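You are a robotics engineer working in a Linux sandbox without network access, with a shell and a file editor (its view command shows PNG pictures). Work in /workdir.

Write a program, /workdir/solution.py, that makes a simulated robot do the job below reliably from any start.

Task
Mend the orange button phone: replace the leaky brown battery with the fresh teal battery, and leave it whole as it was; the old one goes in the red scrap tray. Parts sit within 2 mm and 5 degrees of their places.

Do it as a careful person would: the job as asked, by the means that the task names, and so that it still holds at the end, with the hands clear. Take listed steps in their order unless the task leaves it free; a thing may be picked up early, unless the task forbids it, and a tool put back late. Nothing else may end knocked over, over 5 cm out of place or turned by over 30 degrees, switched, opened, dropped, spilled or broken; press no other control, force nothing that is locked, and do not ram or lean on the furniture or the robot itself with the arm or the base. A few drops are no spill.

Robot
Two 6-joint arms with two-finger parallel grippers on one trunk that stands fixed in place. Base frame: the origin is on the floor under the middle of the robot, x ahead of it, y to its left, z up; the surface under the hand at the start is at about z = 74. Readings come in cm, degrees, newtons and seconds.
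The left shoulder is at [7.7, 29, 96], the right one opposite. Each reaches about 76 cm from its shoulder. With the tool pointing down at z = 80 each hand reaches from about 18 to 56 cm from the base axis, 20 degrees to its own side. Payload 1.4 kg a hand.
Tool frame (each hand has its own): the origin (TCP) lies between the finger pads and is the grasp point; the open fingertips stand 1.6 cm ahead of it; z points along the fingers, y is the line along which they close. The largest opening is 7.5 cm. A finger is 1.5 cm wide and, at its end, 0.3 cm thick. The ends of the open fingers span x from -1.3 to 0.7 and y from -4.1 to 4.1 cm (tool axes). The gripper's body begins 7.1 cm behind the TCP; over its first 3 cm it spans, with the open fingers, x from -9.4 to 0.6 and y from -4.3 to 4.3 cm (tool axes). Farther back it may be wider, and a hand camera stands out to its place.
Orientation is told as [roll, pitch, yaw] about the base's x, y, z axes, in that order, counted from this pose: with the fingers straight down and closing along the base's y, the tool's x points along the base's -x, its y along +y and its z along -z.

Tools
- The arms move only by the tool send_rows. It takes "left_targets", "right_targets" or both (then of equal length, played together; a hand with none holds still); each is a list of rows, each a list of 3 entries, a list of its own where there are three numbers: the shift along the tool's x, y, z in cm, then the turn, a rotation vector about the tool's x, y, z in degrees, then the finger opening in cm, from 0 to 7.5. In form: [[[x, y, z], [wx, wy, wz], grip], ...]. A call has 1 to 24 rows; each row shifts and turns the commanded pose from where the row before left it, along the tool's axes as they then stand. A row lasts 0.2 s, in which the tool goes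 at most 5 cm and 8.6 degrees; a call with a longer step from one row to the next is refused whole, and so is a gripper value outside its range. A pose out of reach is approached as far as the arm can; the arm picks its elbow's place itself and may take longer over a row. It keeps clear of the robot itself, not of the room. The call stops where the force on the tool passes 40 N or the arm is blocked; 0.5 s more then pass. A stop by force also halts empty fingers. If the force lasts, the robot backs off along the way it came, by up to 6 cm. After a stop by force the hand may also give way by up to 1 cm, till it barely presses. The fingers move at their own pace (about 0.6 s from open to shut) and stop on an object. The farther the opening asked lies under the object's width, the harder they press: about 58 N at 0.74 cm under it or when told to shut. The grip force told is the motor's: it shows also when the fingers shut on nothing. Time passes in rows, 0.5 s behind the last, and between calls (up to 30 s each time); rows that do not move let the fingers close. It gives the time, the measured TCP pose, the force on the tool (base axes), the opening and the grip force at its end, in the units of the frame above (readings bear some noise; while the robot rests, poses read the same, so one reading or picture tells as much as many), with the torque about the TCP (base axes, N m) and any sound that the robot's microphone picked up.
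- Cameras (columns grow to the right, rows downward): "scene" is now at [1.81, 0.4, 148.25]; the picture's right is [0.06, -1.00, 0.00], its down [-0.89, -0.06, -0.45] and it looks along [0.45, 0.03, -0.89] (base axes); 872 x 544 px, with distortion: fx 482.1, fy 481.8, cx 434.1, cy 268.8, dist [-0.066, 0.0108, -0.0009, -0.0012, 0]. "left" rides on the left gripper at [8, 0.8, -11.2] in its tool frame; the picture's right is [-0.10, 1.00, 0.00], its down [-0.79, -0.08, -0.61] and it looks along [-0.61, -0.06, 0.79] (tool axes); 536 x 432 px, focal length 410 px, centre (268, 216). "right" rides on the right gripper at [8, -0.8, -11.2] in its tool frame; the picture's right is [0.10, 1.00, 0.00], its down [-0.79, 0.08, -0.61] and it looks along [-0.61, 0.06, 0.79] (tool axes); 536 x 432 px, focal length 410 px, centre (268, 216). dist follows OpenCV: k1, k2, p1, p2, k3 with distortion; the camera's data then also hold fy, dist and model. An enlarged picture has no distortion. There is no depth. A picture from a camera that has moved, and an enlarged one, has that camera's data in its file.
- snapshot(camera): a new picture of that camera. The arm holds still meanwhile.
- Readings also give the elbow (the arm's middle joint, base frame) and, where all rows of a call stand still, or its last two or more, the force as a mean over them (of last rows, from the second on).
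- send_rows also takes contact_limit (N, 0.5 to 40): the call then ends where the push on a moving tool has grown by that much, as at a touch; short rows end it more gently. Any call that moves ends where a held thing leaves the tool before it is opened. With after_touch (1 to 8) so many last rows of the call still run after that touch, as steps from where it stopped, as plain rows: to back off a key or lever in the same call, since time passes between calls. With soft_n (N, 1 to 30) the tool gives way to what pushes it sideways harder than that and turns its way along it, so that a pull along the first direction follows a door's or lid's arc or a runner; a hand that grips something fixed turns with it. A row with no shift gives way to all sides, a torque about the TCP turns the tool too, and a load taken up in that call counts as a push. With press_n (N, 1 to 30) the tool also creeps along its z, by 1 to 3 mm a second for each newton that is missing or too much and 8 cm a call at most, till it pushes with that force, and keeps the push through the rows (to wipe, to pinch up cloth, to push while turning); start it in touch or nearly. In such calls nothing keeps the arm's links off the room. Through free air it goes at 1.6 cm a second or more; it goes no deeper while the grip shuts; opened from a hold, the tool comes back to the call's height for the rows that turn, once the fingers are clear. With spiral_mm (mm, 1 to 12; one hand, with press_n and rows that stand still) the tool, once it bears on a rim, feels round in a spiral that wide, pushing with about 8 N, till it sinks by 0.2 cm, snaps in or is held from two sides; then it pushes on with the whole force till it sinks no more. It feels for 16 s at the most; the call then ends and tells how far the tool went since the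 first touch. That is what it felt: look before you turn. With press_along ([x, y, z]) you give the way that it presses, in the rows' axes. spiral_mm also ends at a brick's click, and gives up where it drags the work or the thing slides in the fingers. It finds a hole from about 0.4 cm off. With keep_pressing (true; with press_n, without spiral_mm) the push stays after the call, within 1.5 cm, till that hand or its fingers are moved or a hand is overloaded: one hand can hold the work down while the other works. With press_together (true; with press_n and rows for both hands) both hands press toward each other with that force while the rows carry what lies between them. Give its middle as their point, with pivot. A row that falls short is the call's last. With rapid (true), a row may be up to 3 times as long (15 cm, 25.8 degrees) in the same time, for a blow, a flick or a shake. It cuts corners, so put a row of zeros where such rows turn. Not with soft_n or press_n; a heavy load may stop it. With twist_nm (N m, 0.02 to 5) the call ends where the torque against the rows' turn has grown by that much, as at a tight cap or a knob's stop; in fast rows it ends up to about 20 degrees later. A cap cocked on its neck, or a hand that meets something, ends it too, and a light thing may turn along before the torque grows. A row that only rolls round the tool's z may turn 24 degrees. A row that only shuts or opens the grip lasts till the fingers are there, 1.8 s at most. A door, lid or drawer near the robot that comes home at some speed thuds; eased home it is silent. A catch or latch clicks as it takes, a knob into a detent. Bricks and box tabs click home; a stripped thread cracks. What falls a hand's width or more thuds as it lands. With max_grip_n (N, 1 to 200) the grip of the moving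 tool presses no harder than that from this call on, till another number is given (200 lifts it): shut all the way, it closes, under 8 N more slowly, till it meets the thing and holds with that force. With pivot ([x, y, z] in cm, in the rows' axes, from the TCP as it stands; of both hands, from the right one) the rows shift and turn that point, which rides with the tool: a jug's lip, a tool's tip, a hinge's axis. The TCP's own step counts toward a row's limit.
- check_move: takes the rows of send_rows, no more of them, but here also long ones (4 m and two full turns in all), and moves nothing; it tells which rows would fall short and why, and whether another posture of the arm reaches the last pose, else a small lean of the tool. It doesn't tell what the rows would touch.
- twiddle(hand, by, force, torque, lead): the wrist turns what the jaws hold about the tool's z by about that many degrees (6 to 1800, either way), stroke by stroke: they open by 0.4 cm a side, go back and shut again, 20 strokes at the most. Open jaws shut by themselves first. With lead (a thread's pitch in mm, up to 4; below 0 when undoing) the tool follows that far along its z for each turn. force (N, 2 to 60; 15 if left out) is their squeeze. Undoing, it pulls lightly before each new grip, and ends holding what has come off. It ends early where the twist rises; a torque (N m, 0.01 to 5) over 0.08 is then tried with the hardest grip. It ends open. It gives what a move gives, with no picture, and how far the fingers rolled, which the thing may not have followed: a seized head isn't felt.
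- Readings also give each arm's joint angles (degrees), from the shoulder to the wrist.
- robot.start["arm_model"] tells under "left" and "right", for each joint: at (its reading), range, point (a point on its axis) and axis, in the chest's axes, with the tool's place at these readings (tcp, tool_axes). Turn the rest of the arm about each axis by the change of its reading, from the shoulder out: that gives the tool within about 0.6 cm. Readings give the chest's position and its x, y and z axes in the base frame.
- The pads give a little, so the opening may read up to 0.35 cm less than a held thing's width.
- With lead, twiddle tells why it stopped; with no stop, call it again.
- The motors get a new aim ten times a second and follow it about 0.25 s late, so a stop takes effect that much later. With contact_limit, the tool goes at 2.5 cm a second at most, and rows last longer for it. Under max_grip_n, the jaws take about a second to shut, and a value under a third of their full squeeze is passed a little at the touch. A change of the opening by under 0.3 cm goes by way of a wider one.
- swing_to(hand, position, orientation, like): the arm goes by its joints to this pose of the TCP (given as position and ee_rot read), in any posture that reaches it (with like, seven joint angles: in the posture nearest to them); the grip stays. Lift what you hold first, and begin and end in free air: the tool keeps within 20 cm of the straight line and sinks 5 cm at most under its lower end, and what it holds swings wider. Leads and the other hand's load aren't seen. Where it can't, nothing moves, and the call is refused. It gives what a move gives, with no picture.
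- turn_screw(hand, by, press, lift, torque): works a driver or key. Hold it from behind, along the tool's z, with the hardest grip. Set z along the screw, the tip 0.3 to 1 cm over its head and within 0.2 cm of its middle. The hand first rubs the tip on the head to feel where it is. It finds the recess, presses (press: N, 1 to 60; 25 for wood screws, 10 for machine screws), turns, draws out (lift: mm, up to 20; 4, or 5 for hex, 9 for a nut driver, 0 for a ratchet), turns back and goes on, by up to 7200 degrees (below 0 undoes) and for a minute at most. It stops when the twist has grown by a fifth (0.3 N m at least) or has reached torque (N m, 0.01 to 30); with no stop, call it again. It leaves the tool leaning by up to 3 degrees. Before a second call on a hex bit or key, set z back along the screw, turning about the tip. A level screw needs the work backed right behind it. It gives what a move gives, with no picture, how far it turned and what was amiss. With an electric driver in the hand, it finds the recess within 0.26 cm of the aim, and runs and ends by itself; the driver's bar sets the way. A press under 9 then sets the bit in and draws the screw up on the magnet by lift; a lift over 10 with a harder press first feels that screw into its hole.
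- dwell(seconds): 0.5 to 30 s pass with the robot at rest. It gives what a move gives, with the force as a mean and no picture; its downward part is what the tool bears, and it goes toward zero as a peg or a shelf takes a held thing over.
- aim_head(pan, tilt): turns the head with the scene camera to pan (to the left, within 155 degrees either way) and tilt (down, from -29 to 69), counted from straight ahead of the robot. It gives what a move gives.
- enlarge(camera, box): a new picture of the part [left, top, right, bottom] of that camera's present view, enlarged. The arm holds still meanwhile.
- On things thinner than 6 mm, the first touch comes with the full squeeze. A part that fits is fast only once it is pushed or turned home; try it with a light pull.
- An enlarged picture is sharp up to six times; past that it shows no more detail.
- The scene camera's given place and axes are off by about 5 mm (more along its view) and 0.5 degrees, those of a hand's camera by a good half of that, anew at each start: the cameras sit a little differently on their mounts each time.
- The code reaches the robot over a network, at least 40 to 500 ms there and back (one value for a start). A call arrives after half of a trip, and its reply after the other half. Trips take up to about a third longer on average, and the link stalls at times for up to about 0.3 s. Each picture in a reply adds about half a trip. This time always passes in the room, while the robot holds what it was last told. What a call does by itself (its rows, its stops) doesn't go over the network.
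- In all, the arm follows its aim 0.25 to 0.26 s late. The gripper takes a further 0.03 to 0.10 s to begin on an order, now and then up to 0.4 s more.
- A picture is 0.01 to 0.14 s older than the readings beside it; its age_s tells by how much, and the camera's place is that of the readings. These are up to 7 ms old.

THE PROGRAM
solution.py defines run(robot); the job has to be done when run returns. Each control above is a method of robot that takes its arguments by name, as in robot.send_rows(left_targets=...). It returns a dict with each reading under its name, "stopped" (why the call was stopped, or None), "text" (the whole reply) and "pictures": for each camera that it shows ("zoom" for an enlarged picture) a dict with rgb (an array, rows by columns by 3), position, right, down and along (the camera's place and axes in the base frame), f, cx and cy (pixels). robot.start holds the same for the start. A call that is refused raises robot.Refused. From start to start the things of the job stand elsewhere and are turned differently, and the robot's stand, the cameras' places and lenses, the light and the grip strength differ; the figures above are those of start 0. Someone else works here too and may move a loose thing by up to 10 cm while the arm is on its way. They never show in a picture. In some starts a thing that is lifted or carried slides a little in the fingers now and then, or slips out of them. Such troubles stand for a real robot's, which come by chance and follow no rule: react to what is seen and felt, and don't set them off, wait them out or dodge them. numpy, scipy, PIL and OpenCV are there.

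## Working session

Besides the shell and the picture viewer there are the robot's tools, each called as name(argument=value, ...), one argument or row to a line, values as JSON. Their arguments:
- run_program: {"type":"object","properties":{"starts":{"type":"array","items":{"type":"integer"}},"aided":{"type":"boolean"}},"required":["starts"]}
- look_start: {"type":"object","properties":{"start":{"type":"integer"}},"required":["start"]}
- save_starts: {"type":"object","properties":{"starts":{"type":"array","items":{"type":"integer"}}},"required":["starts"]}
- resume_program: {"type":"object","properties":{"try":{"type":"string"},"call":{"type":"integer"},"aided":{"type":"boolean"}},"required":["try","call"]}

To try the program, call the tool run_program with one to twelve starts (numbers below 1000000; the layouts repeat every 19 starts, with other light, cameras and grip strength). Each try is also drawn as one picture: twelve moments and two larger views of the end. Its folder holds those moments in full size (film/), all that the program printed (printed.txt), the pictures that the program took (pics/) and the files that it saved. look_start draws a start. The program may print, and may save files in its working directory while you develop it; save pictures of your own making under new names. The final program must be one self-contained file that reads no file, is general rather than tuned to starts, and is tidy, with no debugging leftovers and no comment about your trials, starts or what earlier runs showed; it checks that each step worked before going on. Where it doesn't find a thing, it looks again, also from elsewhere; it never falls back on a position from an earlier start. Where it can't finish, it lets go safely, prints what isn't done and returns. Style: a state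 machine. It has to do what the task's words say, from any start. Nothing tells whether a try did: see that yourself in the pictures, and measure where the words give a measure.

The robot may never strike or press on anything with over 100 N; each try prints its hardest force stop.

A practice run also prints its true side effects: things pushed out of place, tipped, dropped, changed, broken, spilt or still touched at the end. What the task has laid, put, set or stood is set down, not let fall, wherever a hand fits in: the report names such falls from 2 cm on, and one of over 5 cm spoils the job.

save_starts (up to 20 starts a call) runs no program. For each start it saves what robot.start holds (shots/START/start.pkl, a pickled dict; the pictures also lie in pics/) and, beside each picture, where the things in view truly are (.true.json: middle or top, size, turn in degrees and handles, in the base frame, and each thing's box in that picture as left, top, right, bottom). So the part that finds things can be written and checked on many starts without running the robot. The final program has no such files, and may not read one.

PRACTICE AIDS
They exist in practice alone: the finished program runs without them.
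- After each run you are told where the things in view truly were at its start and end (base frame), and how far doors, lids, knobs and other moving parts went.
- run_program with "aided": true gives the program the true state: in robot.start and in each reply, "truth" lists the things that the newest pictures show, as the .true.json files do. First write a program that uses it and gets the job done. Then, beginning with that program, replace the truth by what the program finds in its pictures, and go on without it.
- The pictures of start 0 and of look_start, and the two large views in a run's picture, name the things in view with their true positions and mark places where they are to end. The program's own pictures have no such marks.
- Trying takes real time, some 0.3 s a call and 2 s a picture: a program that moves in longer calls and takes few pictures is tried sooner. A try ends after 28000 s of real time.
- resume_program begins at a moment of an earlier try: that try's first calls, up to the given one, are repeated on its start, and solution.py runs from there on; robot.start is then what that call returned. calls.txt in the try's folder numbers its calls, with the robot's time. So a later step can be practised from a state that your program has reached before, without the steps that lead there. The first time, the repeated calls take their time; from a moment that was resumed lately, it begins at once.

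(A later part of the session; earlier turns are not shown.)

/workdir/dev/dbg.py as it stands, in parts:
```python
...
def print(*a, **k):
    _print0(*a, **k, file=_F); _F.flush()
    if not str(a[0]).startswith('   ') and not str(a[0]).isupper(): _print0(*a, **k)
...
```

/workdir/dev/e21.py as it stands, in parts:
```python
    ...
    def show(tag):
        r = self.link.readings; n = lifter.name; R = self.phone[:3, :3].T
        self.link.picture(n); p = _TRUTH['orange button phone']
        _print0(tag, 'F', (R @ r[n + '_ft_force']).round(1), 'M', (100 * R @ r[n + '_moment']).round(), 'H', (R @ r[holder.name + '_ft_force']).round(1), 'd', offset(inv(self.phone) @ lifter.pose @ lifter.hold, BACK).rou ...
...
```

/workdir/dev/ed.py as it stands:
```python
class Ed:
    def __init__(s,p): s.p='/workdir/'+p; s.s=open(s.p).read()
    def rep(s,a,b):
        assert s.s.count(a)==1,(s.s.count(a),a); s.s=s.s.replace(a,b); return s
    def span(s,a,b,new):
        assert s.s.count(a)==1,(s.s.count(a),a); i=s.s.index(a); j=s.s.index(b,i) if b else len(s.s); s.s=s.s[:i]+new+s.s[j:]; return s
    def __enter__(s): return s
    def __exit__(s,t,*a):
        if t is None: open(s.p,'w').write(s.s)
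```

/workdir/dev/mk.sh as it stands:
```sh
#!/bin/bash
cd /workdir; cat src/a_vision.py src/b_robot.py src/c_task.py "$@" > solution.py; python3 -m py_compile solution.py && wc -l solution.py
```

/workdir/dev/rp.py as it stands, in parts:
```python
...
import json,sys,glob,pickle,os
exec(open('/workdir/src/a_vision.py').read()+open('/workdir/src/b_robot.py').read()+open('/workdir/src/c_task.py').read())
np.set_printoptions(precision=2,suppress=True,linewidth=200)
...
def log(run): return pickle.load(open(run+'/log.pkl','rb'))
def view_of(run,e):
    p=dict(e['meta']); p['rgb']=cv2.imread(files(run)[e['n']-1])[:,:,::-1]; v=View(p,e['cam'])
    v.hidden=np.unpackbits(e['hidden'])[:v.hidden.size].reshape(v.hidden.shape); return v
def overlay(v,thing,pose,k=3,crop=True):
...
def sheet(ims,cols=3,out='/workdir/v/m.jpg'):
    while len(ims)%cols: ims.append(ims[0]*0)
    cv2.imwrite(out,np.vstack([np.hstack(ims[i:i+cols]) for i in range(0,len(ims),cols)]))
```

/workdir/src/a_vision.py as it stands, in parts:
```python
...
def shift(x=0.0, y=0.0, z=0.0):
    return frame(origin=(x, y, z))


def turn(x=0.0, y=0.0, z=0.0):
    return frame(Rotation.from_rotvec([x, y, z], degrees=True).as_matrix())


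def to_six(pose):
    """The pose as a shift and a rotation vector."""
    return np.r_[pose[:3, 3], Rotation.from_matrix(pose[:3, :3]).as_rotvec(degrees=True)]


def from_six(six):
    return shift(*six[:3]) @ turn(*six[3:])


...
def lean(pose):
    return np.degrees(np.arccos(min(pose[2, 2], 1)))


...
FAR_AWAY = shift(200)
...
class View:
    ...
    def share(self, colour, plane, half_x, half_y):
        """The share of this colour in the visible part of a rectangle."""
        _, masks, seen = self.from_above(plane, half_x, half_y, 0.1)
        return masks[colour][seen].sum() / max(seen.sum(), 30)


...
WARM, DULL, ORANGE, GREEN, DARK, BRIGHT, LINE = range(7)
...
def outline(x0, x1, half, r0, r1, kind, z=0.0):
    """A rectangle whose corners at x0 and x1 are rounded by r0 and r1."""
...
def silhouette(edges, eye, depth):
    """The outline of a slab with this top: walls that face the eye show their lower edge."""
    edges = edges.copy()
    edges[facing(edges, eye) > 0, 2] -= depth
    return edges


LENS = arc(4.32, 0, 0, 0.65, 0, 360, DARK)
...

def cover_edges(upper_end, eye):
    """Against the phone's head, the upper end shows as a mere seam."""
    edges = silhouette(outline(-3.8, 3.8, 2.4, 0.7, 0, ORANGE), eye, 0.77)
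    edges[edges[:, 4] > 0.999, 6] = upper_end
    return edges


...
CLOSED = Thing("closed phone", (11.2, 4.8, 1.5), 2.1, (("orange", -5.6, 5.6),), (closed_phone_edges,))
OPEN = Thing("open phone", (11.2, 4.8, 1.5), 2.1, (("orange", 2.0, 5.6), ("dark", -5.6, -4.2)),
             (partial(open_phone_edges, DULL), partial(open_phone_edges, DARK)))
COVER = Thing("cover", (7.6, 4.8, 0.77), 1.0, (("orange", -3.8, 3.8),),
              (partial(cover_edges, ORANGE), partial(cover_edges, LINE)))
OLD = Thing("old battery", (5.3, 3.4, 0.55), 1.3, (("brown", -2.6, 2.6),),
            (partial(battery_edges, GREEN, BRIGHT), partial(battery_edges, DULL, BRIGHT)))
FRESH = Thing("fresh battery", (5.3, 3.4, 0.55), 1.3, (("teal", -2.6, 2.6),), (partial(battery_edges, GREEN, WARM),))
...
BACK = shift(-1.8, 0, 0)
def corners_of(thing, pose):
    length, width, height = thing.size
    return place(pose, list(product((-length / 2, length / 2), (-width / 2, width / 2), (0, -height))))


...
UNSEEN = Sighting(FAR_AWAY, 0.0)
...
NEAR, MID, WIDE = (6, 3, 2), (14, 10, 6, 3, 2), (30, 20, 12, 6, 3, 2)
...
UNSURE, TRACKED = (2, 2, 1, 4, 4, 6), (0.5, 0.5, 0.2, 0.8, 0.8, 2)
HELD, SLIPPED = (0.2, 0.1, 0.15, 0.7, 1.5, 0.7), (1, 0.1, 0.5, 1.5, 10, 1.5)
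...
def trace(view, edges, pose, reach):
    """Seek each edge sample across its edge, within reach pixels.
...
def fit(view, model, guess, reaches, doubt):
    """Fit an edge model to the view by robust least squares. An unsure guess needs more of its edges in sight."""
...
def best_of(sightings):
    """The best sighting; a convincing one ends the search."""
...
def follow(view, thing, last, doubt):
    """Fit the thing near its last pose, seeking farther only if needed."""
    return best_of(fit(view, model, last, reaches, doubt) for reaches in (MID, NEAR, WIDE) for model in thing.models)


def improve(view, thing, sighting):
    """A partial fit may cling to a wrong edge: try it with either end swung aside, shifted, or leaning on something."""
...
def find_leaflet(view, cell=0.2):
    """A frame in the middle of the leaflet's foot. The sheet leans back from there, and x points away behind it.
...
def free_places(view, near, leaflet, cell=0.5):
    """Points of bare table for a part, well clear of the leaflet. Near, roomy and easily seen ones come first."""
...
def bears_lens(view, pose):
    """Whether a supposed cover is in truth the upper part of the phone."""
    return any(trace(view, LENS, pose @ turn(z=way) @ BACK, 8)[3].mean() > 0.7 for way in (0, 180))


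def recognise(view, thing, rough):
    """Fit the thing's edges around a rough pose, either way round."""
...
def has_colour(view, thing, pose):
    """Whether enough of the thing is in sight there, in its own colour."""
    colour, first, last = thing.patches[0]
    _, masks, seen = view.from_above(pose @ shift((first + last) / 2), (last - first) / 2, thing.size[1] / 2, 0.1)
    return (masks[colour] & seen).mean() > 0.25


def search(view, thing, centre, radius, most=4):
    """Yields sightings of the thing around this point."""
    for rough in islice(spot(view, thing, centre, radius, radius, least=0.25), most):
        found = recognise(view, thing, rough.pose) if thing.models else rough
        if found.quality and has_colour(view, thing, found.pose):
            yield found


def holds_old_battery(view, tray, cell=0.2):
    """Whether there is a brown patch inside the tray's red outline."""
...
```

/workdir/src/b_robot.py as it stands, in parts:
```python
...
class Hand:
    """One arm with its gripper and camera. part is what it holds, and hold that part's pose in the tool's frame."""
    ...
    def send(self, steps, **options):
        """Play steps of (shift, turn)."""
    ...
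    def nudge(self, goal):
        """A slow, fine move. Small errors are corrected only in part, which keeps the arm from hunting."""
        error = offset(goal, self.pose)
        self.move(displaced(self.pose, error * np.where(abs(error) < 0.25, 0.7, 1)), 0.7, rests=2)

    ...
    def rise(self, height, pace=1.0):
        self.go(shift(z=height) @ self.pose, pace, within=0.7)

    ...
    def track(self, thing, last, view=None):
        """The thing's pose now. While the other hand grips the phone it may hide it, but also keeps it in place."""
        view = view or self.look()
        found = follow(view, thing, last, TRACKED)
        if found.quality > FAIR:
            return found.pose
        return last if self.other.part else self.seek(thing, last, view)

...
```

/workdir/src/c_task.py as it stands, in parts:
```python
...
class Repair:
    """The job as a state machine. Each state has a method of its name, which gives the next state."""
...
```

```bash
cd /workdir && cat > dev/t75.py <<'E'
exec(open('/workdir/dev/rp.py').read())
run='/workdir/runs/053_start186'
L=log(run); ims=[]
def ov(v,th,k,pose): return overlay(v,th._replace(models=th.models[k:]),pose)
ph=[e for e in L if e['n']==167][0]; e=[e for e in L if e['n']==169][0]; v=view_of(run,e)
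ims.append(ov(view_of(run,ph),CLOSED,0,ph['pose']))
for k in (0,1):
    for R in (MID,WIDE):
        s=fit(v,COVER.models[k],ph['pose']@BACK,R,UNSURE); print(k,s.quality,to_six(s.pose))
    ims.append(ov(v,COVER,k,s.pose))
e=[e for e in L if e['n']==170][0]; v=view_of(run,e); g=e['pose']@turn(z=180)@shift(-3.6)
ims.append(cv2.resize(np.ascontiguousarray(v.rgb[:,:,::-1]).astype('u1'),(500,500)))
for k in (0,1):
    s=fit(v,COVER.models[k],g,MID,UNSURE); print(k,s.quality,to_six(s.pose)); ims.append(ov(v,COVER,k,s.pose))
sheet(ims)
E
python3 dev/t75.py
```

```text
0 0.7906976744186046 [ 40.44  -4.85  76.25   0.26  -0.6  -14.97]
0 0.7906976744186046 [ 40.44  -4.85  76.25   0.26  -0.6  -14.97]
1 0.7906976744186046 [ 40.44  -4.85  76.25   0.26  -0.6  -14.97]
1 0.7906976744186046 [ 40.44  -4.85  76.25   0.26  -0.6  -14.97]
0 0.6463414634146342 [40.24 -4.61 76.35  0.59  0.11 -9.  ]
1 0.5733333333333334 [39.78 -4.54 76.35  0.73  0.13 -8.88]
```

View /workdir/v/m.jpg

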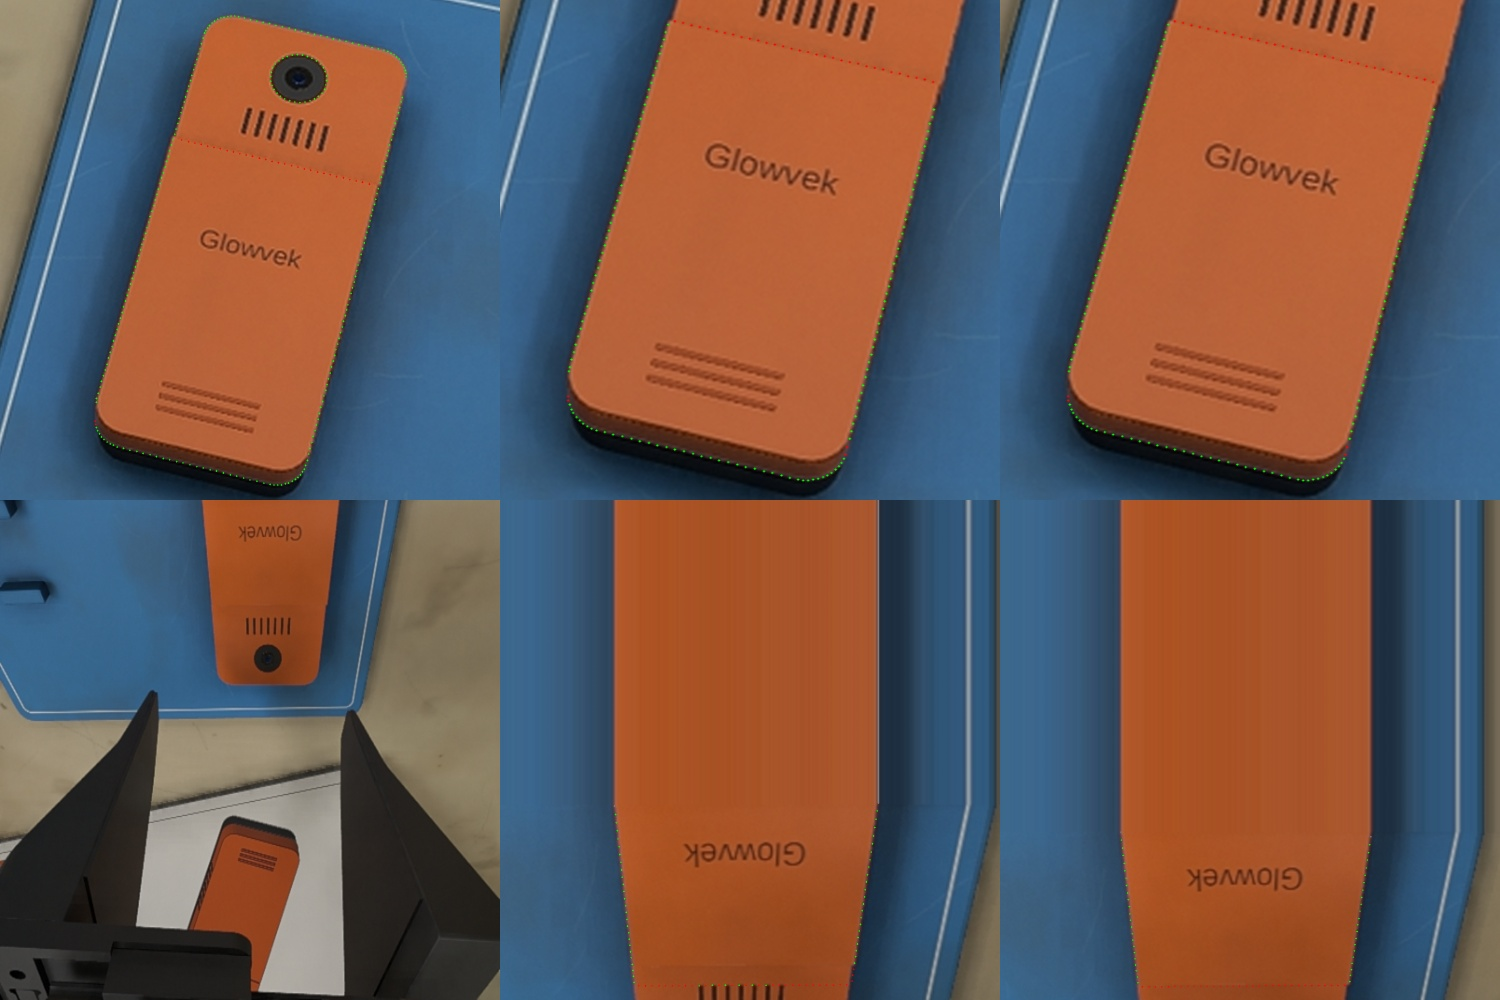

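```bash
cd /workdir && python3 - <<'E'
import sys; sys.path.insert(0,'dev')
from ed import Ed
with Ed('src/a_vision.py') as e:
    e.rep('''def cover_edges(upper_end, eye):
    """Against the phone's head, the upper end shows as a mere seam."""
    edges = silhouette(outline(-3.8, 3.8, 2.4, 0.7, 0, ORANGE), eye, 0.77)
    edges[edges[:, 4] > 0.999, 6] = upper_end
    return edges
''','''def cover_edges(up_to, eye):
    """The outline up to this x: against the phone's head, the upper end does not show."""
    edges = silhouette(outline(-3.8, 3.8, 2.4, 0.7, 0, ORANGE), eye, 0.77)
    return edges[edges[:, 0] < up_to]
''')
    e.rep("(partial(cover_edges, ORANGE), partial(cover_edges, LINE)))","(partial(cover_edges, 4), partial(cover_edges, 0.5)))")
    e.rep('''    return any(trace(view, LENS, pose @ turn(z=way) @ BACK, 8)[3].mean() > 0.7 for way in (0, 180))
''','''    return any(view.share("dark", pose @ shift(x), 0.5, 0.5) > 0.3 for x in (2.5, -2.5))
''')
E
cat > dev/t74.py <<'E'
exec(open('/workdir/dev/rp.py').read())
run='/workdir/runs/053_start186'
L=log(run)
dk=lambda v,p: max(v.share("dark", p @ shift(x), 0.5, 0.5) for x in (2.5, -2.5))
for e in L:
    if e['n'] in (169,170,171) and e['thing']=='cover':
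        v=view_of(run,e); s=recognise(v,COVER,e['guess'])
        print(e['n'],e['kind'],to_six(e['guess']),'->',round(s.quality,2),to_six(s.pose),dk(v,e['pose']))
ph=[e for e in L if e['n']==167][0]['pose']; e=[e for e in L if e['n']==169][0]; s=recognise(view_of(run,e),COVER,ph@BACK); print('hint',s.quality,to_six(s.pose))
vals=[];lens=[];D=[]
for run in sorted(glob.glob('/workdir/runs/05[03]_*')+glob.glob('/workdir/runs/048_*')):
    if not os.path.exists(run+'/log.pkl'): continue
    for e in log(run):
        if e['thing']=='cover' and e['q']>0.8 and (e['kind']=='recognise' or e['doubt']==UNSURE):
            vals.append((dk(view_of(run,e),e['pose']),run[-12:],e['n']))
        if e['thing']=='closed phone' and e['q']>0.9 and (e['kind']=='recognise' or e['doubt']==UNSURE):
            lens.append((dk(view_of(run,e),e['pose']@shift(1.8)),run[-12:],e['n']))
        if e['thing']=='cover' and e['kind']=='follow' and e['q']<0.93 and e['pose'] is not None and '053' not in run:
            s=follow(view_of(run,e),COVER,e['guess'],{HELD:HELD,TRACKED:TRACKED,UNSURE:UNSURE}[e['doubt']])
            D.append(np.r_[e['doubt']==HELD,e['q'],s.quality,to_six(inv(e['pose'])@s.pose)])
vals.sort(reverse=True); print(len(vals),[(round(float(a),2),b,c) for a,b,c in vals[:10]])
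lens.sort(); print(len(lens),[(round(float(a),2),b,c) for a,b,c in lens[:14]])
D=np.array(D); print(len(D), D[:,0].sum())
for p in (2,10,50,90,98): print(p,np.percentile(D[D[:,0]==1],p,axis=0))
print(D[D[:,0]==0])
E
python3 dev/t74.py
```

```text
169 recognise [ 44.25  -5.75  75.     0.     0.   -15.  ] -> 0.98 [ 40.57  -4.86  76.21  -2.76 -10.48 -15.61] 0.86
169 recognise [ 41.  -5.  75.   0.   0. -15.] -> 0.98 [ 40.54  -4.86  76.03  -0.01  -0.25 -15.04] 0.0
170 follow [ 44.62  -5.89  75.     0.     0.   164.56] -> 0.0 [200.   0.   0.   0.   0.   0.] 0.84
171 follow [ 43.34  -5.11  76.29   1.55  -1.19 170.65] -> 0.0 [200.   0.   0.   0.   0.   0.] 0.87
hint 0.9583333333333334 [ 40.44  -4.85  76.23   0.34  -0.38 -14.94]
176 [(0.86, '053_start186', 217), (0.86, '053_start186', 169), (0.84, '053_start186', 170), (0.0, '48_start2094', 66), (0.0, '48_start2094', 63), (0.0, '48_start2071', 78), (0.0, '48_start2071', 75), (0.0, '48_start2055', 99), (0.0, '48_start2044', 62), (0.0, '48_start2044', 59)]
127 [(0.0, '48_start2041', 5), (0.0, '48_start2041', 76), (0.23, '048_start149', 5), (0.24, '048_start149', 94), (0.63, '48_start2071', 98), (0.65, '48_start2071', 5), (0.66, '050_start183', 6), (0.67, '48_start2071', 5), (0.69, '053_start195', 7), (0.7, '050_start167', 7), (0.7, '050_start167', 7), (0.71, '050_start166', 7), (0.71, '053_start187', 6), (0.71, '48_start2041', 6)]
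226 221.0
2 [ 1.    0.66  0.86 -0.01 -0.01 -0.06 -0.1  -0.45 -0.18]
10 [ 1.    0.74  0.95 -0.   -0.   -0.02 -0.05 -0.25 -0.06]
50 [ 1.    0.79  1.   -0.    0.    0.   -0.   -0.06  0.  ]
90 [1.   0.9  1.   0.   0.   0.01 0.06 0.5  0.1 ]
98 [1.   0.93 1.   0.01 0.01 0.02 0.17 1.3  0.21]
[[ 0.    0.91  0.91  0.   -0.    0.   -0.    0.    0.  ]
 [ 0.    0.2   0.2  -0.    0.    0.    0.   -0.    0.  ]
 [ 0.    0.29  0.29  0.    0.   -0.    0.   -0.    0.  ]
 [ 0.    0.46  0.92 -0.27  0.    0.01  0.02 -0.17  0.01]
 [ 0.    0.91  0.91  0.    0.    0.    0.   -0.   -0.  ]]
```

```bash
cd /workdir && cat > dev/t76.py <<'E'
exec(open('/workdir/dev/rp.py').read())
import traceback,time,warnings
warnings.simplefilter('error')
rng=np.random.default_rng(int(sys.argv[1])); t0=time.time(); n=0; seenerr=Counter()
runs=[r for r in sorted(glob.glob('/workdir/runs/05[013]_*')) if os.path.exists(r+'/log.pkl')]
while time.time()-t0<200:
    run=runs[rng.integers(len(runs))]; L=[e for e in log(run) if e['pose'] is not None]
    for _ in range(4):
        e=L[rng.integers(len(L))]; v=view_of(run,e); m=rng.random()
        if m<.1: v.rgb[:]=rng.choice([0,128,255])
        elif m<.2: v.rgb[:]=rng.uniform(0,255,v.rgb.shape)
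        elif m<.3: v.hidden[:]=1
        th=[CLOSED,OPEN,COVER,OLD,FRESH][rng.integers(5)]
        g=e['pose']@from_six(rng.normal(size=6)*np.array([5,5,3,15,15,60])*rng.choice([.1,1,3]))
        for name,f in dict(follow=lambda:improve(v,th,follow(v,th,g,UNSURE)),held=lambda:follow(v,th,g,HELD),rec=lambda:recognise(v,th,g),search=lambda:best_of(search(v,th,g[:3,3],14,2)),
                      leaf=lambda:find_leaflet(v),free=lambda:free_places(v,g,FAR_AWAY),holds=lambda:holds_old_battery(v,g),share=lambda:v.share('table',g,4,3),col=lambda:has_colour(v,th,UNSEEN.pose),lean=lambda:lean(g),
                      hide=lambda:v.hide(corners_of(th,g))).items():
            try: f(); n+=1
            except Exception as x:
                k=(name,repr(x)[:80]); seenerr[k]+=1
                if seenerr[k]==1: traceback.print_exc(limit=-2)
print(n,seenerr)
E
python3 dev/t76.py 1 & python3 dev/t76.py 2; wait
```

```text
396 Counter()
352 Counter()Exception ignored in: <_io.FileIO name='/workdir/runs/051_start177/log.pkl' mode='rb' closefd=True>
Traceback (most recent call last):
  File "<string>", line 7, in log
ResourceWarning: unclosed file <_io.BufferedReader name='/workdir/runs/051_start177/log.pkl'>
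Exception ignored in: <_io.FileIO name='/workdir/runs/053_start192/log.pkl' mode='rb' closefd=True>
Traceback (most recent call last):
  File "<string>", line 7, in log
ResourceWarning: unclosed file <_io.BufferedReader name='/workdir/runs/053_start192/log.pkl'>
Exception ignored in: <_io.FileIO name='/workdir/runs/051_start185/log.pkl' mode='rb' closefd=True>
Traceback (most recent call last):
  File "<string>", line 7, in log
ResourceWarning: unclosed file <_io.BufferedReader name='/workdir/runs/051_start185/log.pkl'>
Exception ignored in: <_io.FileIO name='/workdir/runs/053_start195/log.pkl' mode='rb' closefd=True>
Traceback (most recent call last):
  File "<string>", line 7, in log
ResourceWarning: unclosed file <_io.BufferedReader name='/workdir/runs/053_start195/log.pkl'>
Exception ignored in: <_io.FileIO name='/workdir/runs/053_start196/log.pkl' mode='rb' closefd=True>
Traceback (most recent call last):
  File "<string>", line 7, in log
ResourceWarning: unclosed file <_io.BufferedReader name='/workdir/runs/053_start196/log.pkl'>
Exception ignored in: <_io.FileIO name='/workdir/runs/051_start172/log.pkl' mode='rb' closefd=True>
Traceback (most recent call last):
  File "<string>", line 7, in log
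ResourceWarning: unclosed file <_io.BufferedReader name='/workdir/runs/051_start172/log.pkl'>
Exception ignored in: <_io.FileIO name='/workdir/runs/051_start177/log.pkl' mode='rb' closefd=True>
Traceback (most recent call last):
  File "<string>", line 7, in log
ResourceWarning: unclosed file <_io.BufferedReader name='/workdir/runs/051_start177/log.pkl'>
Exception ignored in: <_io.FileIO name='/workdir/runs/051_start171/log.pkl' mode='rb' closefd=True>
Traceback (most recent call last):
  File "<string>", line 7, in log
ResourceWarning: unclosed file <_io.BufferedReader name='/workdir/runs/051_start171/log.pkl'>
Exception ignored in: <_io.FileIO name='/workdir/runs/053_start192/log.pkl' mode='rb' closefd=True>
Traceback (most recent call last):
  File "<string>", line 7, in log
ResourceWarning: unclosed file <_io.BufferedReader name='/workdir/runs/053_start192/log.pkl'>
Exception ignored in: <_io.FileIO name='/workdir/runs/051_start179/log.pkl' mode='rb' closefd=True>
Traceback (most recent call last):
  File "<string>", line 7, in log
ResourceWarning: unclosed file <_io.BufferedReader name='/workdir/runs/051_start179/log.pkl'>
Exception ignored in: <_io.FileIO name='/workdir/runs/053_start195/log.pkl' mode='rb' closefd=True>
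Traceback (most recent call last):
  File "<string>", line 7, in log
ResourceWarning: unclosed file <_io.BufferedReader name='/workdir/runs/053_start195/log.pkl'>
Exception ignored in: <_io.FileIO name='/workdir/runs/050_start163/log.pkl' mode='rb' closefd=True>
Traceback (most recent call last):
  File "<string>", line 7, in log
ResourceWarning: unclosed file <_io.BufferedReader name='/workdir/runs/050_start163/log.pkl'>
Exception ignored in: <_io.FileIO name='/workdir/runs/051_start181/log.pkl' mode='rb' closefd=True>
Traceback (most recent call last):
  File "<string>", line 7, in log
ResourceWarning: unclosed file <_io.BufferedReader name='/workdir/runs/051_start181/log.pkl'>
Exception ignored in: <_io.FileIO name='/workdir/runs/050_start165/log.pkl' mode='rb' closefd=True>
Traceback (most recent call last):
  File "<string>", line 7, in log
ResourceWarning: unclosed file <_io.BufferedReader name='/workdir/runs/050_start165/log.pkl'>
Exception ignored in: <_io.FileIO name='/workdir/runs/053_start194/log.pkl' mode='rb' closefd=True>
Traceback (most recent call last):
  File "<string>", line 7, in log
ResourceWarning: unclosed file <_io.BufferedReader name='/workdir/runs/053_start194/log.pkl'>
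Exception ignored in: <_io.FileIO name='/workdir/runs/053_start190/log.pkl' mode='rb' closefd=True>
Traceback (most recent call last):
  File "<string>", line 7, in log
ResourceWarning: unclosed file <_io.BufferedReader name='/workdir/runs/053_start190/log.pkl'>
Exception ignored in: <_io.FileIO name='/workdir/runs/053_start188/log.pkl' mode='rb' closefd=True>
Traceback (most recent call last):
  File "<string>", line 7, in log
ResourceWarning: unclosed file <_io.BufferedReader name='/workdir/runs/053_start188/log.pkl'>
```

```bash
cd /workdir && cat > dev/sab2.py <<'E'

# ======== practice: cover let fall on the phone ========
_carry0 = Hand.carry; _FELL = Counter(); _J = []; _RNG = []
_init0 = Repair.__init__
def _init(self, robot):
    _init0(self, robot); _J[:] = [self]; _RNG[:] = [np.random.default_rng(int(abs(sum(robot.start['left_position']) * 1e2 + robot.start['pictures']['scene']['f'] * 1e3)))]
Repair.__init__ = _init
def _carry(self, goal, height):
    rng = _RNG[0]; key = (self.part.name, _sys._getframe(2).f_code.co_name); J = _J[0]
    _FELL[key] += 1
    if self.part is not COVER or _FELL[key] > 1: return _carry0(self, goal, height)
    s = rng.choice([0.05, 0.25, 1])
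    _carry0(self, J.phone @ BACK, height); J.phone = self.track(OPEN, J.phone)
    goal = J.phone @ shift(-0.12 - s * rng.uniform(0, 1.2), s * rng.uniform(-1, 1), 0.9 + s) @ turn(z=s * rng.uniform(-5, 5)) @ BACK
    for _ in range(2): self.nudge(goal @ inv(self.hold))
    print('  FALL', self.part.name, s); self.link.robot.send_rows(**{self.name + '_targets': [[[0, 0, 0], [0, 0, 0], self.part.size[1] + 0.6]] * 3})
    self.rise(2); self.asked_opening = 2.1; self.send(np.zeros((2, 6)))
Hand.carry = _carry
E
dev/mk.sh dev/dbg.py dev/sab2.py
```

```text
1494 solution.py
```

run_program(
  starts=[186,194,198,199,200,201,202,203,204,206,207,208],
  aided=true,
)

```text
start 186: the program ran to its end; ended at 430 s after 304 calls; force stops 0; side effects: none; picture: runs/054_start186/film.png
truly, at the start (base frame, cm): orange button phone middle [40.7, -4.9, 75.3], turned -104.0 degrees; fresh teal battery middle [39.6, -15.9, 75.6], turned -103.0 degrees; orange battery cover middle [39.0, -4.5, 75.7], turned -104.0 degrees; scrap top [28.8, 18.3, 74.4], turned -67.0 degrees; red scrap tray middle [28.8, 18.3, 75.5], turned -67.0 degrees; blue repair pad middle [38.1, -9.1, 74.6], turned -103.0 degrees; battery leaflet middle [65.6, -21.7, 87.3], turned -88.0 degrees
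truly, at the end (base frame, cm): orange button phone middle [40.3, -5.9, 75.3], turned -105.0 degrees; orange battery cover middle [38.5, -5.4, 75.7], turned -105.0 degrees; leaky brown battery middle [29.9, 17.9, 74.7], turned -45.0 degrees; scrap top [28.8, 18.3, 74.4], turned -67.0 degrees; red scrap tray middle [28.8, 18.3, 75.5], turned -67.0 degrees; blue repair pad middle [38.1, -9.1, 74.6], turned -103.0 degrees; battery leaflet middle [65.6, -21.7, 87.3], turned -88.0 degrees
  trouble: the cover left the fingers
  trouble: the cover left the fingers
The phone has its fresh battery and is closed; the old battery is in the scrap tray.
pictures 122

start 194: the program ran to its end; ended at 523 s after 351 calls; force stops 0; side effects: none; picture: runs/054_start194/film.png
truly, at the start (base frame, cm): orange button phone middle [38.1, -7.1, 75.3], turned -136.0 degrees; fresh teal battery middle [38.9, -19.4, 75.6], turned -118.0 degrees; orange battery cover middle [36.8, -5.9, 75.7], turned -136.0 degrees; blue repair pad middle [39.1, -12.5, 74.6], turned -118.0 degrees; red scrap tray middle [45.0, 19.9, 75.5], turned -127.0 degrees; battery leaflet middle [69.5, -14.0, 87.3], turned -92.0 degrees
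truly, at the end (base frame, cm): orange button phone middle [37.4, -7.9, 75.3], turned -137.0 degrees; orange battery cover middle [36.2, -6.6, 75.7], turned -137.0 degrees; leaky brown battery middle [46.7, 21.8, 74.7], turned -87.0 degrees; scrap top [45.2, 20.6, 74.4], turned -126.0 degrees; red scrap tray middle [45.2, 20.6, 75.5], turned -126.0 degrees; blue repair pad middle [39.1, -12.5, 74.6], turned -118.0 degrees
  trouble: the cover left the fingers
  trouble: the cover left the fingers
The phone has its fresh battery and is closed; the old battery is in the scrap tray.
pictures 142

start 198: the program ran to its end; ended at 384 s after 309 calls; force stops 0; side effects: none; picture: runs/054_start198/film.png
truly, at the start (base frame, cm): orange button phone middle [31.0, -16.6, 75.3], turned -128.0 degrees; fresh teal battery middle [29.7, -29.6, 75.6], turned -125.0 degrees; orange battery cover middle [29.6, -15.5, 75.7], turned -128.0 degrees; scrap top [26.4, 6.1, 74.4], turned -55.0 degrees; red scrap tray middle [26.4, 6.1, 75.5], turned -55.0 degrees; blue repair pad middle [30.8, -22.8, 74.6], turned -125.0 degrees; battery leaflet middle [65.6, -15.9, 87.3], turned -85.0 degrees
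truly, at the end (base frame, cm): orange button phone middle [31.1, -16.4, 75.3], turned -128.0 degrees; fresh teal battery middle [29.9, -15.5, 75.6], turned -128.0 degrees; orange battery cover middle [29.6, -15.3, 75.7], turned -128.0 degrees; leaky brown battery middle [26.3, 5.3, 74.7], turned -93.0 degrees; scrap top [26.4, 6.1, 74.4], turned -55.0 degrees; blue repair pad middle [30.8, -22.8, 74.6], turned -125.0 degrees; red scrap tray middle [26.4, 6.1, 75.5], turned -55.0 degrees
  trouble: the left hand does not see the open phone
  trouble: the cover left the fingers
The phone has its fresh battery and is closed; the old battery is in the scrap tray.
pictures 123

start 199: the program ran to its end; ended at 450 s after 333 calls; force stops 0; side effects: none; picture: runs/054_start199/film.png
truly, at the start (base frame, cm): orange button phone middle [38.0, -1.7, 75.3], turned -85.0 degrees; fresh teal battery middle [45.1, -8.6, 75.6], turned -75.0 degrees; orange battery cover middle [36.2, -1.9, 75.7], turned -85.0 degrees; scrap top [25.4, 19.5, 74.4], turned -71.0 degrees; red scrap tray middle [25.4, 19.5, 75.5], turned -71.0 degrees; blue repair pad middle [40.6, -3.4, 74.6], turned -75.0 degrees
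truly, at the end (base frame, cm): orange button phone middle [37.4, -1.0, 75.3], turned -88.0 degrees; orange battery cover middle [35.6, -1.1, 75.7], turned -88.0 degrees; leaky brown battery middle [25.7, 18.5, 74.7], turned -89.0 degrees; scrap top [25.4, 19.5, 74.4], turned -71.0 degrees; red scrap tray middle [25.4, 19.5, 75.5], turned -71.0 degrees; blue repair pad middle [40.6, -3.4, 74.6], turned -75.0 degrees
  trouble: the cover left the fingers
  trouble: the cover left the fingers
The phone has its fresh battery and is closed; the old battery is in the scrap tray.
pictures 131

start 200: the program ran to its end; ended at 493 s after 332 calls; force stops 0; side effects: none; picture: runs/054_start200/film.png
truly, at the start (base frame, cm): orange button phone middle [39.6, -19.3, 75.3], turned -81.0 degrees; fresh teal battery middle [49.0, -25.5, 75.6], turned -75.0 degrees; orange battery cover middle [37.8, -19.6, 75.7], turned -81.0 degrees; scrap top [38.9, 5.0, 74.4], turned -103.0 degrees; red scrap tray middle [38.9, 5.0, 75.5], turned -103.0 degrees; blue repair pad middle [44.5, -20.3, 74.6], turned -75.0 degrees
truly, at the end (base frame, cm): orange button phone middle [39.0, -20.5, 75.3], turned -79.0 degrees; fresh teal battery middle [37.6, -20.8, 75.6], turned -79.0 degrees; orange battery cover middle [37.3, -20.8, 75.7], turned -79.0 degrees; leaky brown battery middle [39.3, 5.9, 74.7], turned -139.0 degrees; scrap top [38.9, 5.0, 74.4], turned -103.0 degrees; blue repair pad middle [44.5, -20.3, 74.6], turned -75.0 degrees; red scrap tray middle [38.9, 5.0, 75.5], turned -103.0 degrees
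  trouble: the closed phone has moved
  trouble: the cover left the fingers
  trouble: the cover left the fingers
  trouble: the cover left the fingers
The phone has its fresh battery and is closed; the old battery is in the scrap tray.
pictures 134

start 201: the program ran to its end; ended at 508 s after 316 calls; force stops 0; side effects: none; picture: runs/054_start201/film.png
truly, at the start (base frame, cm): orange button phone middle [42.0, -8.7, 75.3], turned -114.0 degrees; fresh teal battery middle [41.6, -16.2, 75.6], turned -105.0 degrees; orange battery cover middle [40.4, -8.0, 75.7], turned -114.0 degrees; scrap top [40.6, 16.3, 74.4], turned -84.0 degrees; blue repair pad middle [40.3, -9.5, 74.6], turned -105.0 degrees; red scrap tray middle [40.6, 16.3, 75.5], turned -84.0 degrees; battery leaflet middle [66.7, -10.3, 87.3], turned -92.0 degrees
truly, at the end (base frame, cm): orange button phone middle [42.0, -7.3, 75.3], turned -116.0 degrees; orange battery cover middle [40.4, -6.5, 75.7], turned -116.0 degrees; leaky brown battery middle [41.4, 16.3, 74.7], turned -87.0 degrees; scrap top [40.6, 16.3, 74.4], turned -84.0 degrees; red scrap tray middle [40.6, 16.3, 75.5], turned -84.0 degrees; blue repair pad middle [40.3, -9.4, 74.6], turned -105.0 degrees
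  trouble: the cover left the fingers
  trouble: the cover left the fingers
The phone has its fresh battery and is closed; the old battery is in the scrap tray.
pictures 130

start 202: the program ran to its end; ended at 632 s after 362 calls; force stops 0; side effects: none; picture: runs/054_start202/film.png
truly, at the start (base frame, cm): orange button phone middle [32.2, -8.9, 75.3], turned -65.0 degrees; fresh teal battery middle [36.8, -15.3, 75.6], turned -53.0 degrees; orange battery cover middle [30.5, -9.6, 75.7], turned -65.0 degrees; scrap top [32.8, 11.9, 74.4], turned -97.0 degrees; blue repair pad middle [30.6, -12.2, 74.6], turned -53.0 degrees; red scrap tray middle [32.8, 11.9, 75.5], turned -97.0 degrees; battery leaflet middle [58.5, -16.9, 87.3], turned -93.0 degrees
truly, at the end (base frame, cm): orange button phone middle [32.4, -9.8, 75.3], turned -62.0 degrees; fresh teal battery middle [31.1, -10.5, 75.6], turned -62.0 degrees; orange battery cover middle [30.8, -10.6, 75.7], turned -62.0 degrees; leaky brown battery middle [34.1, 10.8, 74.7], turned -139.0 degrees; scrap top [32.8, 11.9, 74.4], turned -97.0 degrees; blue repair pad middle [30.6, -12.2, 74.6], turned -53.0 degrees; red scrap tray middle [32.8, 11.9, 75.5], turned -97.0 degrees; battery leaflet middle [58.5, -16.9, 87.3], turned -93.0 degrees
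  trouble: the right hand does not see the open phone
  trouble: the cover left the fingers
  trouble: the cover has moved
The phone has its fresh battery and is closed; the old battery is in the scrap tray.
pictures 152

start 203: the program ran to its end; ended at 946 s after 411 calls; force stops 0; side effects: none; picture: runs/054_start203/film.png
truly, at the start (base frame, cm): orange button phone middle [43.5, 9.7, 75.3], turned -76.0 degrees; fresh teal battery middle [45.6, -1.4, 75.6], turned -87.0 degrees; orange battery cover middle [41.7, 9.2, 75.7], turned -76.0 degrees; scrap top [23.7, 26.4, 74.4], turned -87.0 degrees; red scrap tray middle [23.7, 26.4, 75.5], turned -87.0 degrees; blue repair pad middle [42.3, 4.6, 74.6], turned -87.0 degrees; battery leaflet middle [67.4, -11.3, 87.3], turned -90.0 degrees
truly, at the end (base frame, cm): orange button phone middle [51.2, 21.5, 74.7], turned -74.0 degrees; fresh teal battery middle [49.8, 21.1, 75.0], turned -74.0 degrees; orange battery cover middle [38.7, -14.2, 74.4], turned -80.0 degrees; leaky brown battery middle [26.3, 25.9, 74.7], turned -88.0 degrees; scrap top [23.7, 26.4, 74.4], turned -87.0 degrees; red scrap tray middle [23.7, 26.4, 75.5], turned -87.0 degrees; blue repair pad middle [42.3, 4.6, 74.6], turned -87.0 degrees
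  trouble: the cover left the fingers
  trouble: the right hand does not see the open phone
  trouble: the cover has moved
  trouble: the left hand does not see the cover
  trouble: the left hand does not see the cover
  trouble: there is no free place for the cover
  trouble: the left hand does not see the cover
  trouble: the left hand does not see the cover
  trouble: the left hand does not see the cover
  trouble: the left hand does not see the cover
  trouble: the left hand does not see the cover
Not done: the cover is not in its place
pictures 181

start 204: the program ran to its end; ended at 387 s after 308 calls; force stops 0; side effects: none; picture: runs/054_start204/film.png
truly, at the start (base frame, cm): orange button phone middle [34.5, -15.7, 75.3], turned -84.0 degrees; fresh teal battery middle [39.6, -26.2, 75.6], turned -98.0 degrees; orange battery cover middle [32.8, -15.9, 75.7], turned -84.0 degrees; scrap top [35.6, 10.1, 74.4], turned -84.0 degrees; red scrap tray middle [35.6, 10.1, 75.5], turned -84.0 degrees; blue repair pad middle [37.5, -19.6, 74.6], turned -98.0 degrees; battery leaflet middle [62.9, -25.4, 87.3], turned -88.0 degrees
truly, at the end (base frame, cm): orange button phone middle [34.0, -15.0, 75.3], turned -86.0 degrees; fresh teal battery middle [32.5, -15.1, 75.6], turned -86.0 degrees; orange battery cover middle [32.2, -15.1, 75.7], turned -86.0 degrees; leaky brown battery middle [35.8, 10.3, 74.7], turned -136.0 degrees; scrap top [35.6, 10.2, 74.4], turned -84.0 degrees; blue repair pad middle [37.5, -19.7, 74.6], turned -98.0 degrees; red scrap tray middle [35.6, 10.2, 75.5], turned -84.0 degrees; battery leaflet middle [62.9, -25.4, 87.3], turned -88.0 degrees
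  trouble: the cover left the fingers
  trouble: the cover left the fingers
The phone has its fresh battery and is closed; the old battery is in the scrap tray.
pictures 123

start 206: the program ran to its end; ended at 537 s after 361 calls; force stops 0; side effects: none; picture: runs/054_start206/film.png
truly, at the start (base frame, cm): orange button phone middle [38.1, -6.4, 75.3], turned -121.0 degrees; fresh teal battery middle [42.1, -16.7, 75.6], turned -107.0 degrees; orange battery cover middle [36.6, -5.5, 75.7], turned -121.0 degrees; scrap top [45.4, 14.2, 74.4], turned -58.0 degrees; blue repair pad middle [41.0, -9.9, 74.6], turned -107.0 degrees; red scrap tray middle [45.4, 14.2, 75.5], turned -58.0 degrees; battery leaflet middle [73.2, -12.9, 87.3], turned -97.0 degrees
truly, at the end (base frame, cm): orange button phone middle [38.5, -6.3, 75.3], turned -128.0 degrees; orange battery cover middle [37.1, -5.2, 75.7], turned -127.0 degrees; leaky brown battery middle [45.9, 13.4, 74.7], turned -91.0 degrees; scrap top [45.4, 14.2, 74.4], turned -58.0 degrees; blue repair pad middle [41.0, -9.9, 74.6], turned -107.0 degrees; red scrap tray middle [45.4, 14.2, 75.5], turned -58.0 degrees
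  trouble: the left hand does not see the open phone
  trouble: the cover left the fingers
The phone has its fresh battery and is closed; the old battery is in the scrap tray.
pictures 151

start 207: the program ran to its end; ended at 575 s after 307 calls; force stops 0; side effects: none; picture: runs/054_start207/film.png
truly, at the start (base frame, cm): orange button phone middle [37.3, -4.2, 75.3], turned -113.0 degrees; fresh teal battery middle [39.4, -13.2, 75.6], turned -122.0 degrees; orange battery cover middle [35.6, -3.5, 75.7], turned -113.0 degrees; scrap top [35.1, 17.3, 74.4], turned -87.0 degrees; blue repair pad middle [40.2, -6.3, 74.6], turned -122.0 degrees; red scrap tray middle [35.1, 17.3, 75.5], turned -87.0 degrees; battery leaflet middle [68.5, -5.6, 87.3], turned -85.0 degrees
truly, at the end (base frame, cm): orange button phone middle [37.1, -4.4, 75.3], turned -114.0 degrees; orange battery cover middle [35.4, -3.7, 75.7], turned -114.0 degrees; leaky brown battery middle [36.2, 17.6, 74.7], turned -90.0 degrees; scrap top [35.1, 17.3, 74.4], turned -87.0 degrees; red scrap tray middle [35.1, 17.3, 75.5], turned -87.0 degrees; blue repair pad middle [40.2, -6.3, 74.6], turned -122.0 degrees
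  trouble: the left hand does not see the open phone
  trouble: the cover left the fingers
The phone has its fresh battery and is closed; the old battery is in the scrap tray.
pictures 126

start 208: the program ran to its end; ended at 484 s after 292 calls; force stops 0; side effects: none; picture: runs/054_start208/film.png
truly, at the start (base frame, cm): orange button phone middle [41.6, -17.7, 75.3], turned -97.0 degrees; fresh teal battery middle [41.4, -25.3, 75.6], turned -107.0 degrees; orange battery cover middle [39.8, -17.5, 75.7], turned -97.0 degrees; scrap top [35.8, 15.9, 74.4], turned -72.0 degrees; red scrap tray middle [35.8, 15.9, 75.5], turned -72.0 degrees; blue repair pad middle [40.4, -18.5, 74.6], turned -107.0 degrees; battery leaflet middle [68.1, -9.5, 87.3], turned -94.0 degrees
truly, at the end (base frame, cm): orange button phone middle [40.7, -17.9, 75.3], turned -98.0 degrees; orange battery cover middle [38.9, -17.6, 75.7], turned -98.0 degrees; leaky brown battery middle [37.3, 18.1, 74.7], turned -41.0 degrees; scrap top [35.9, 15.7, 74.4], turned -73.0 degrees; red scrap tray middle [35.9, 15.7, 75.5], turned -73.0 degrees; blue repair pad middle [40.4, -18.5, 74.6], turned -107.0 degrees
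  trouble: the cover left the fingers
The phone has its fresh battery and is closed; the old battery is in the scrap tray.
pictures 118
```

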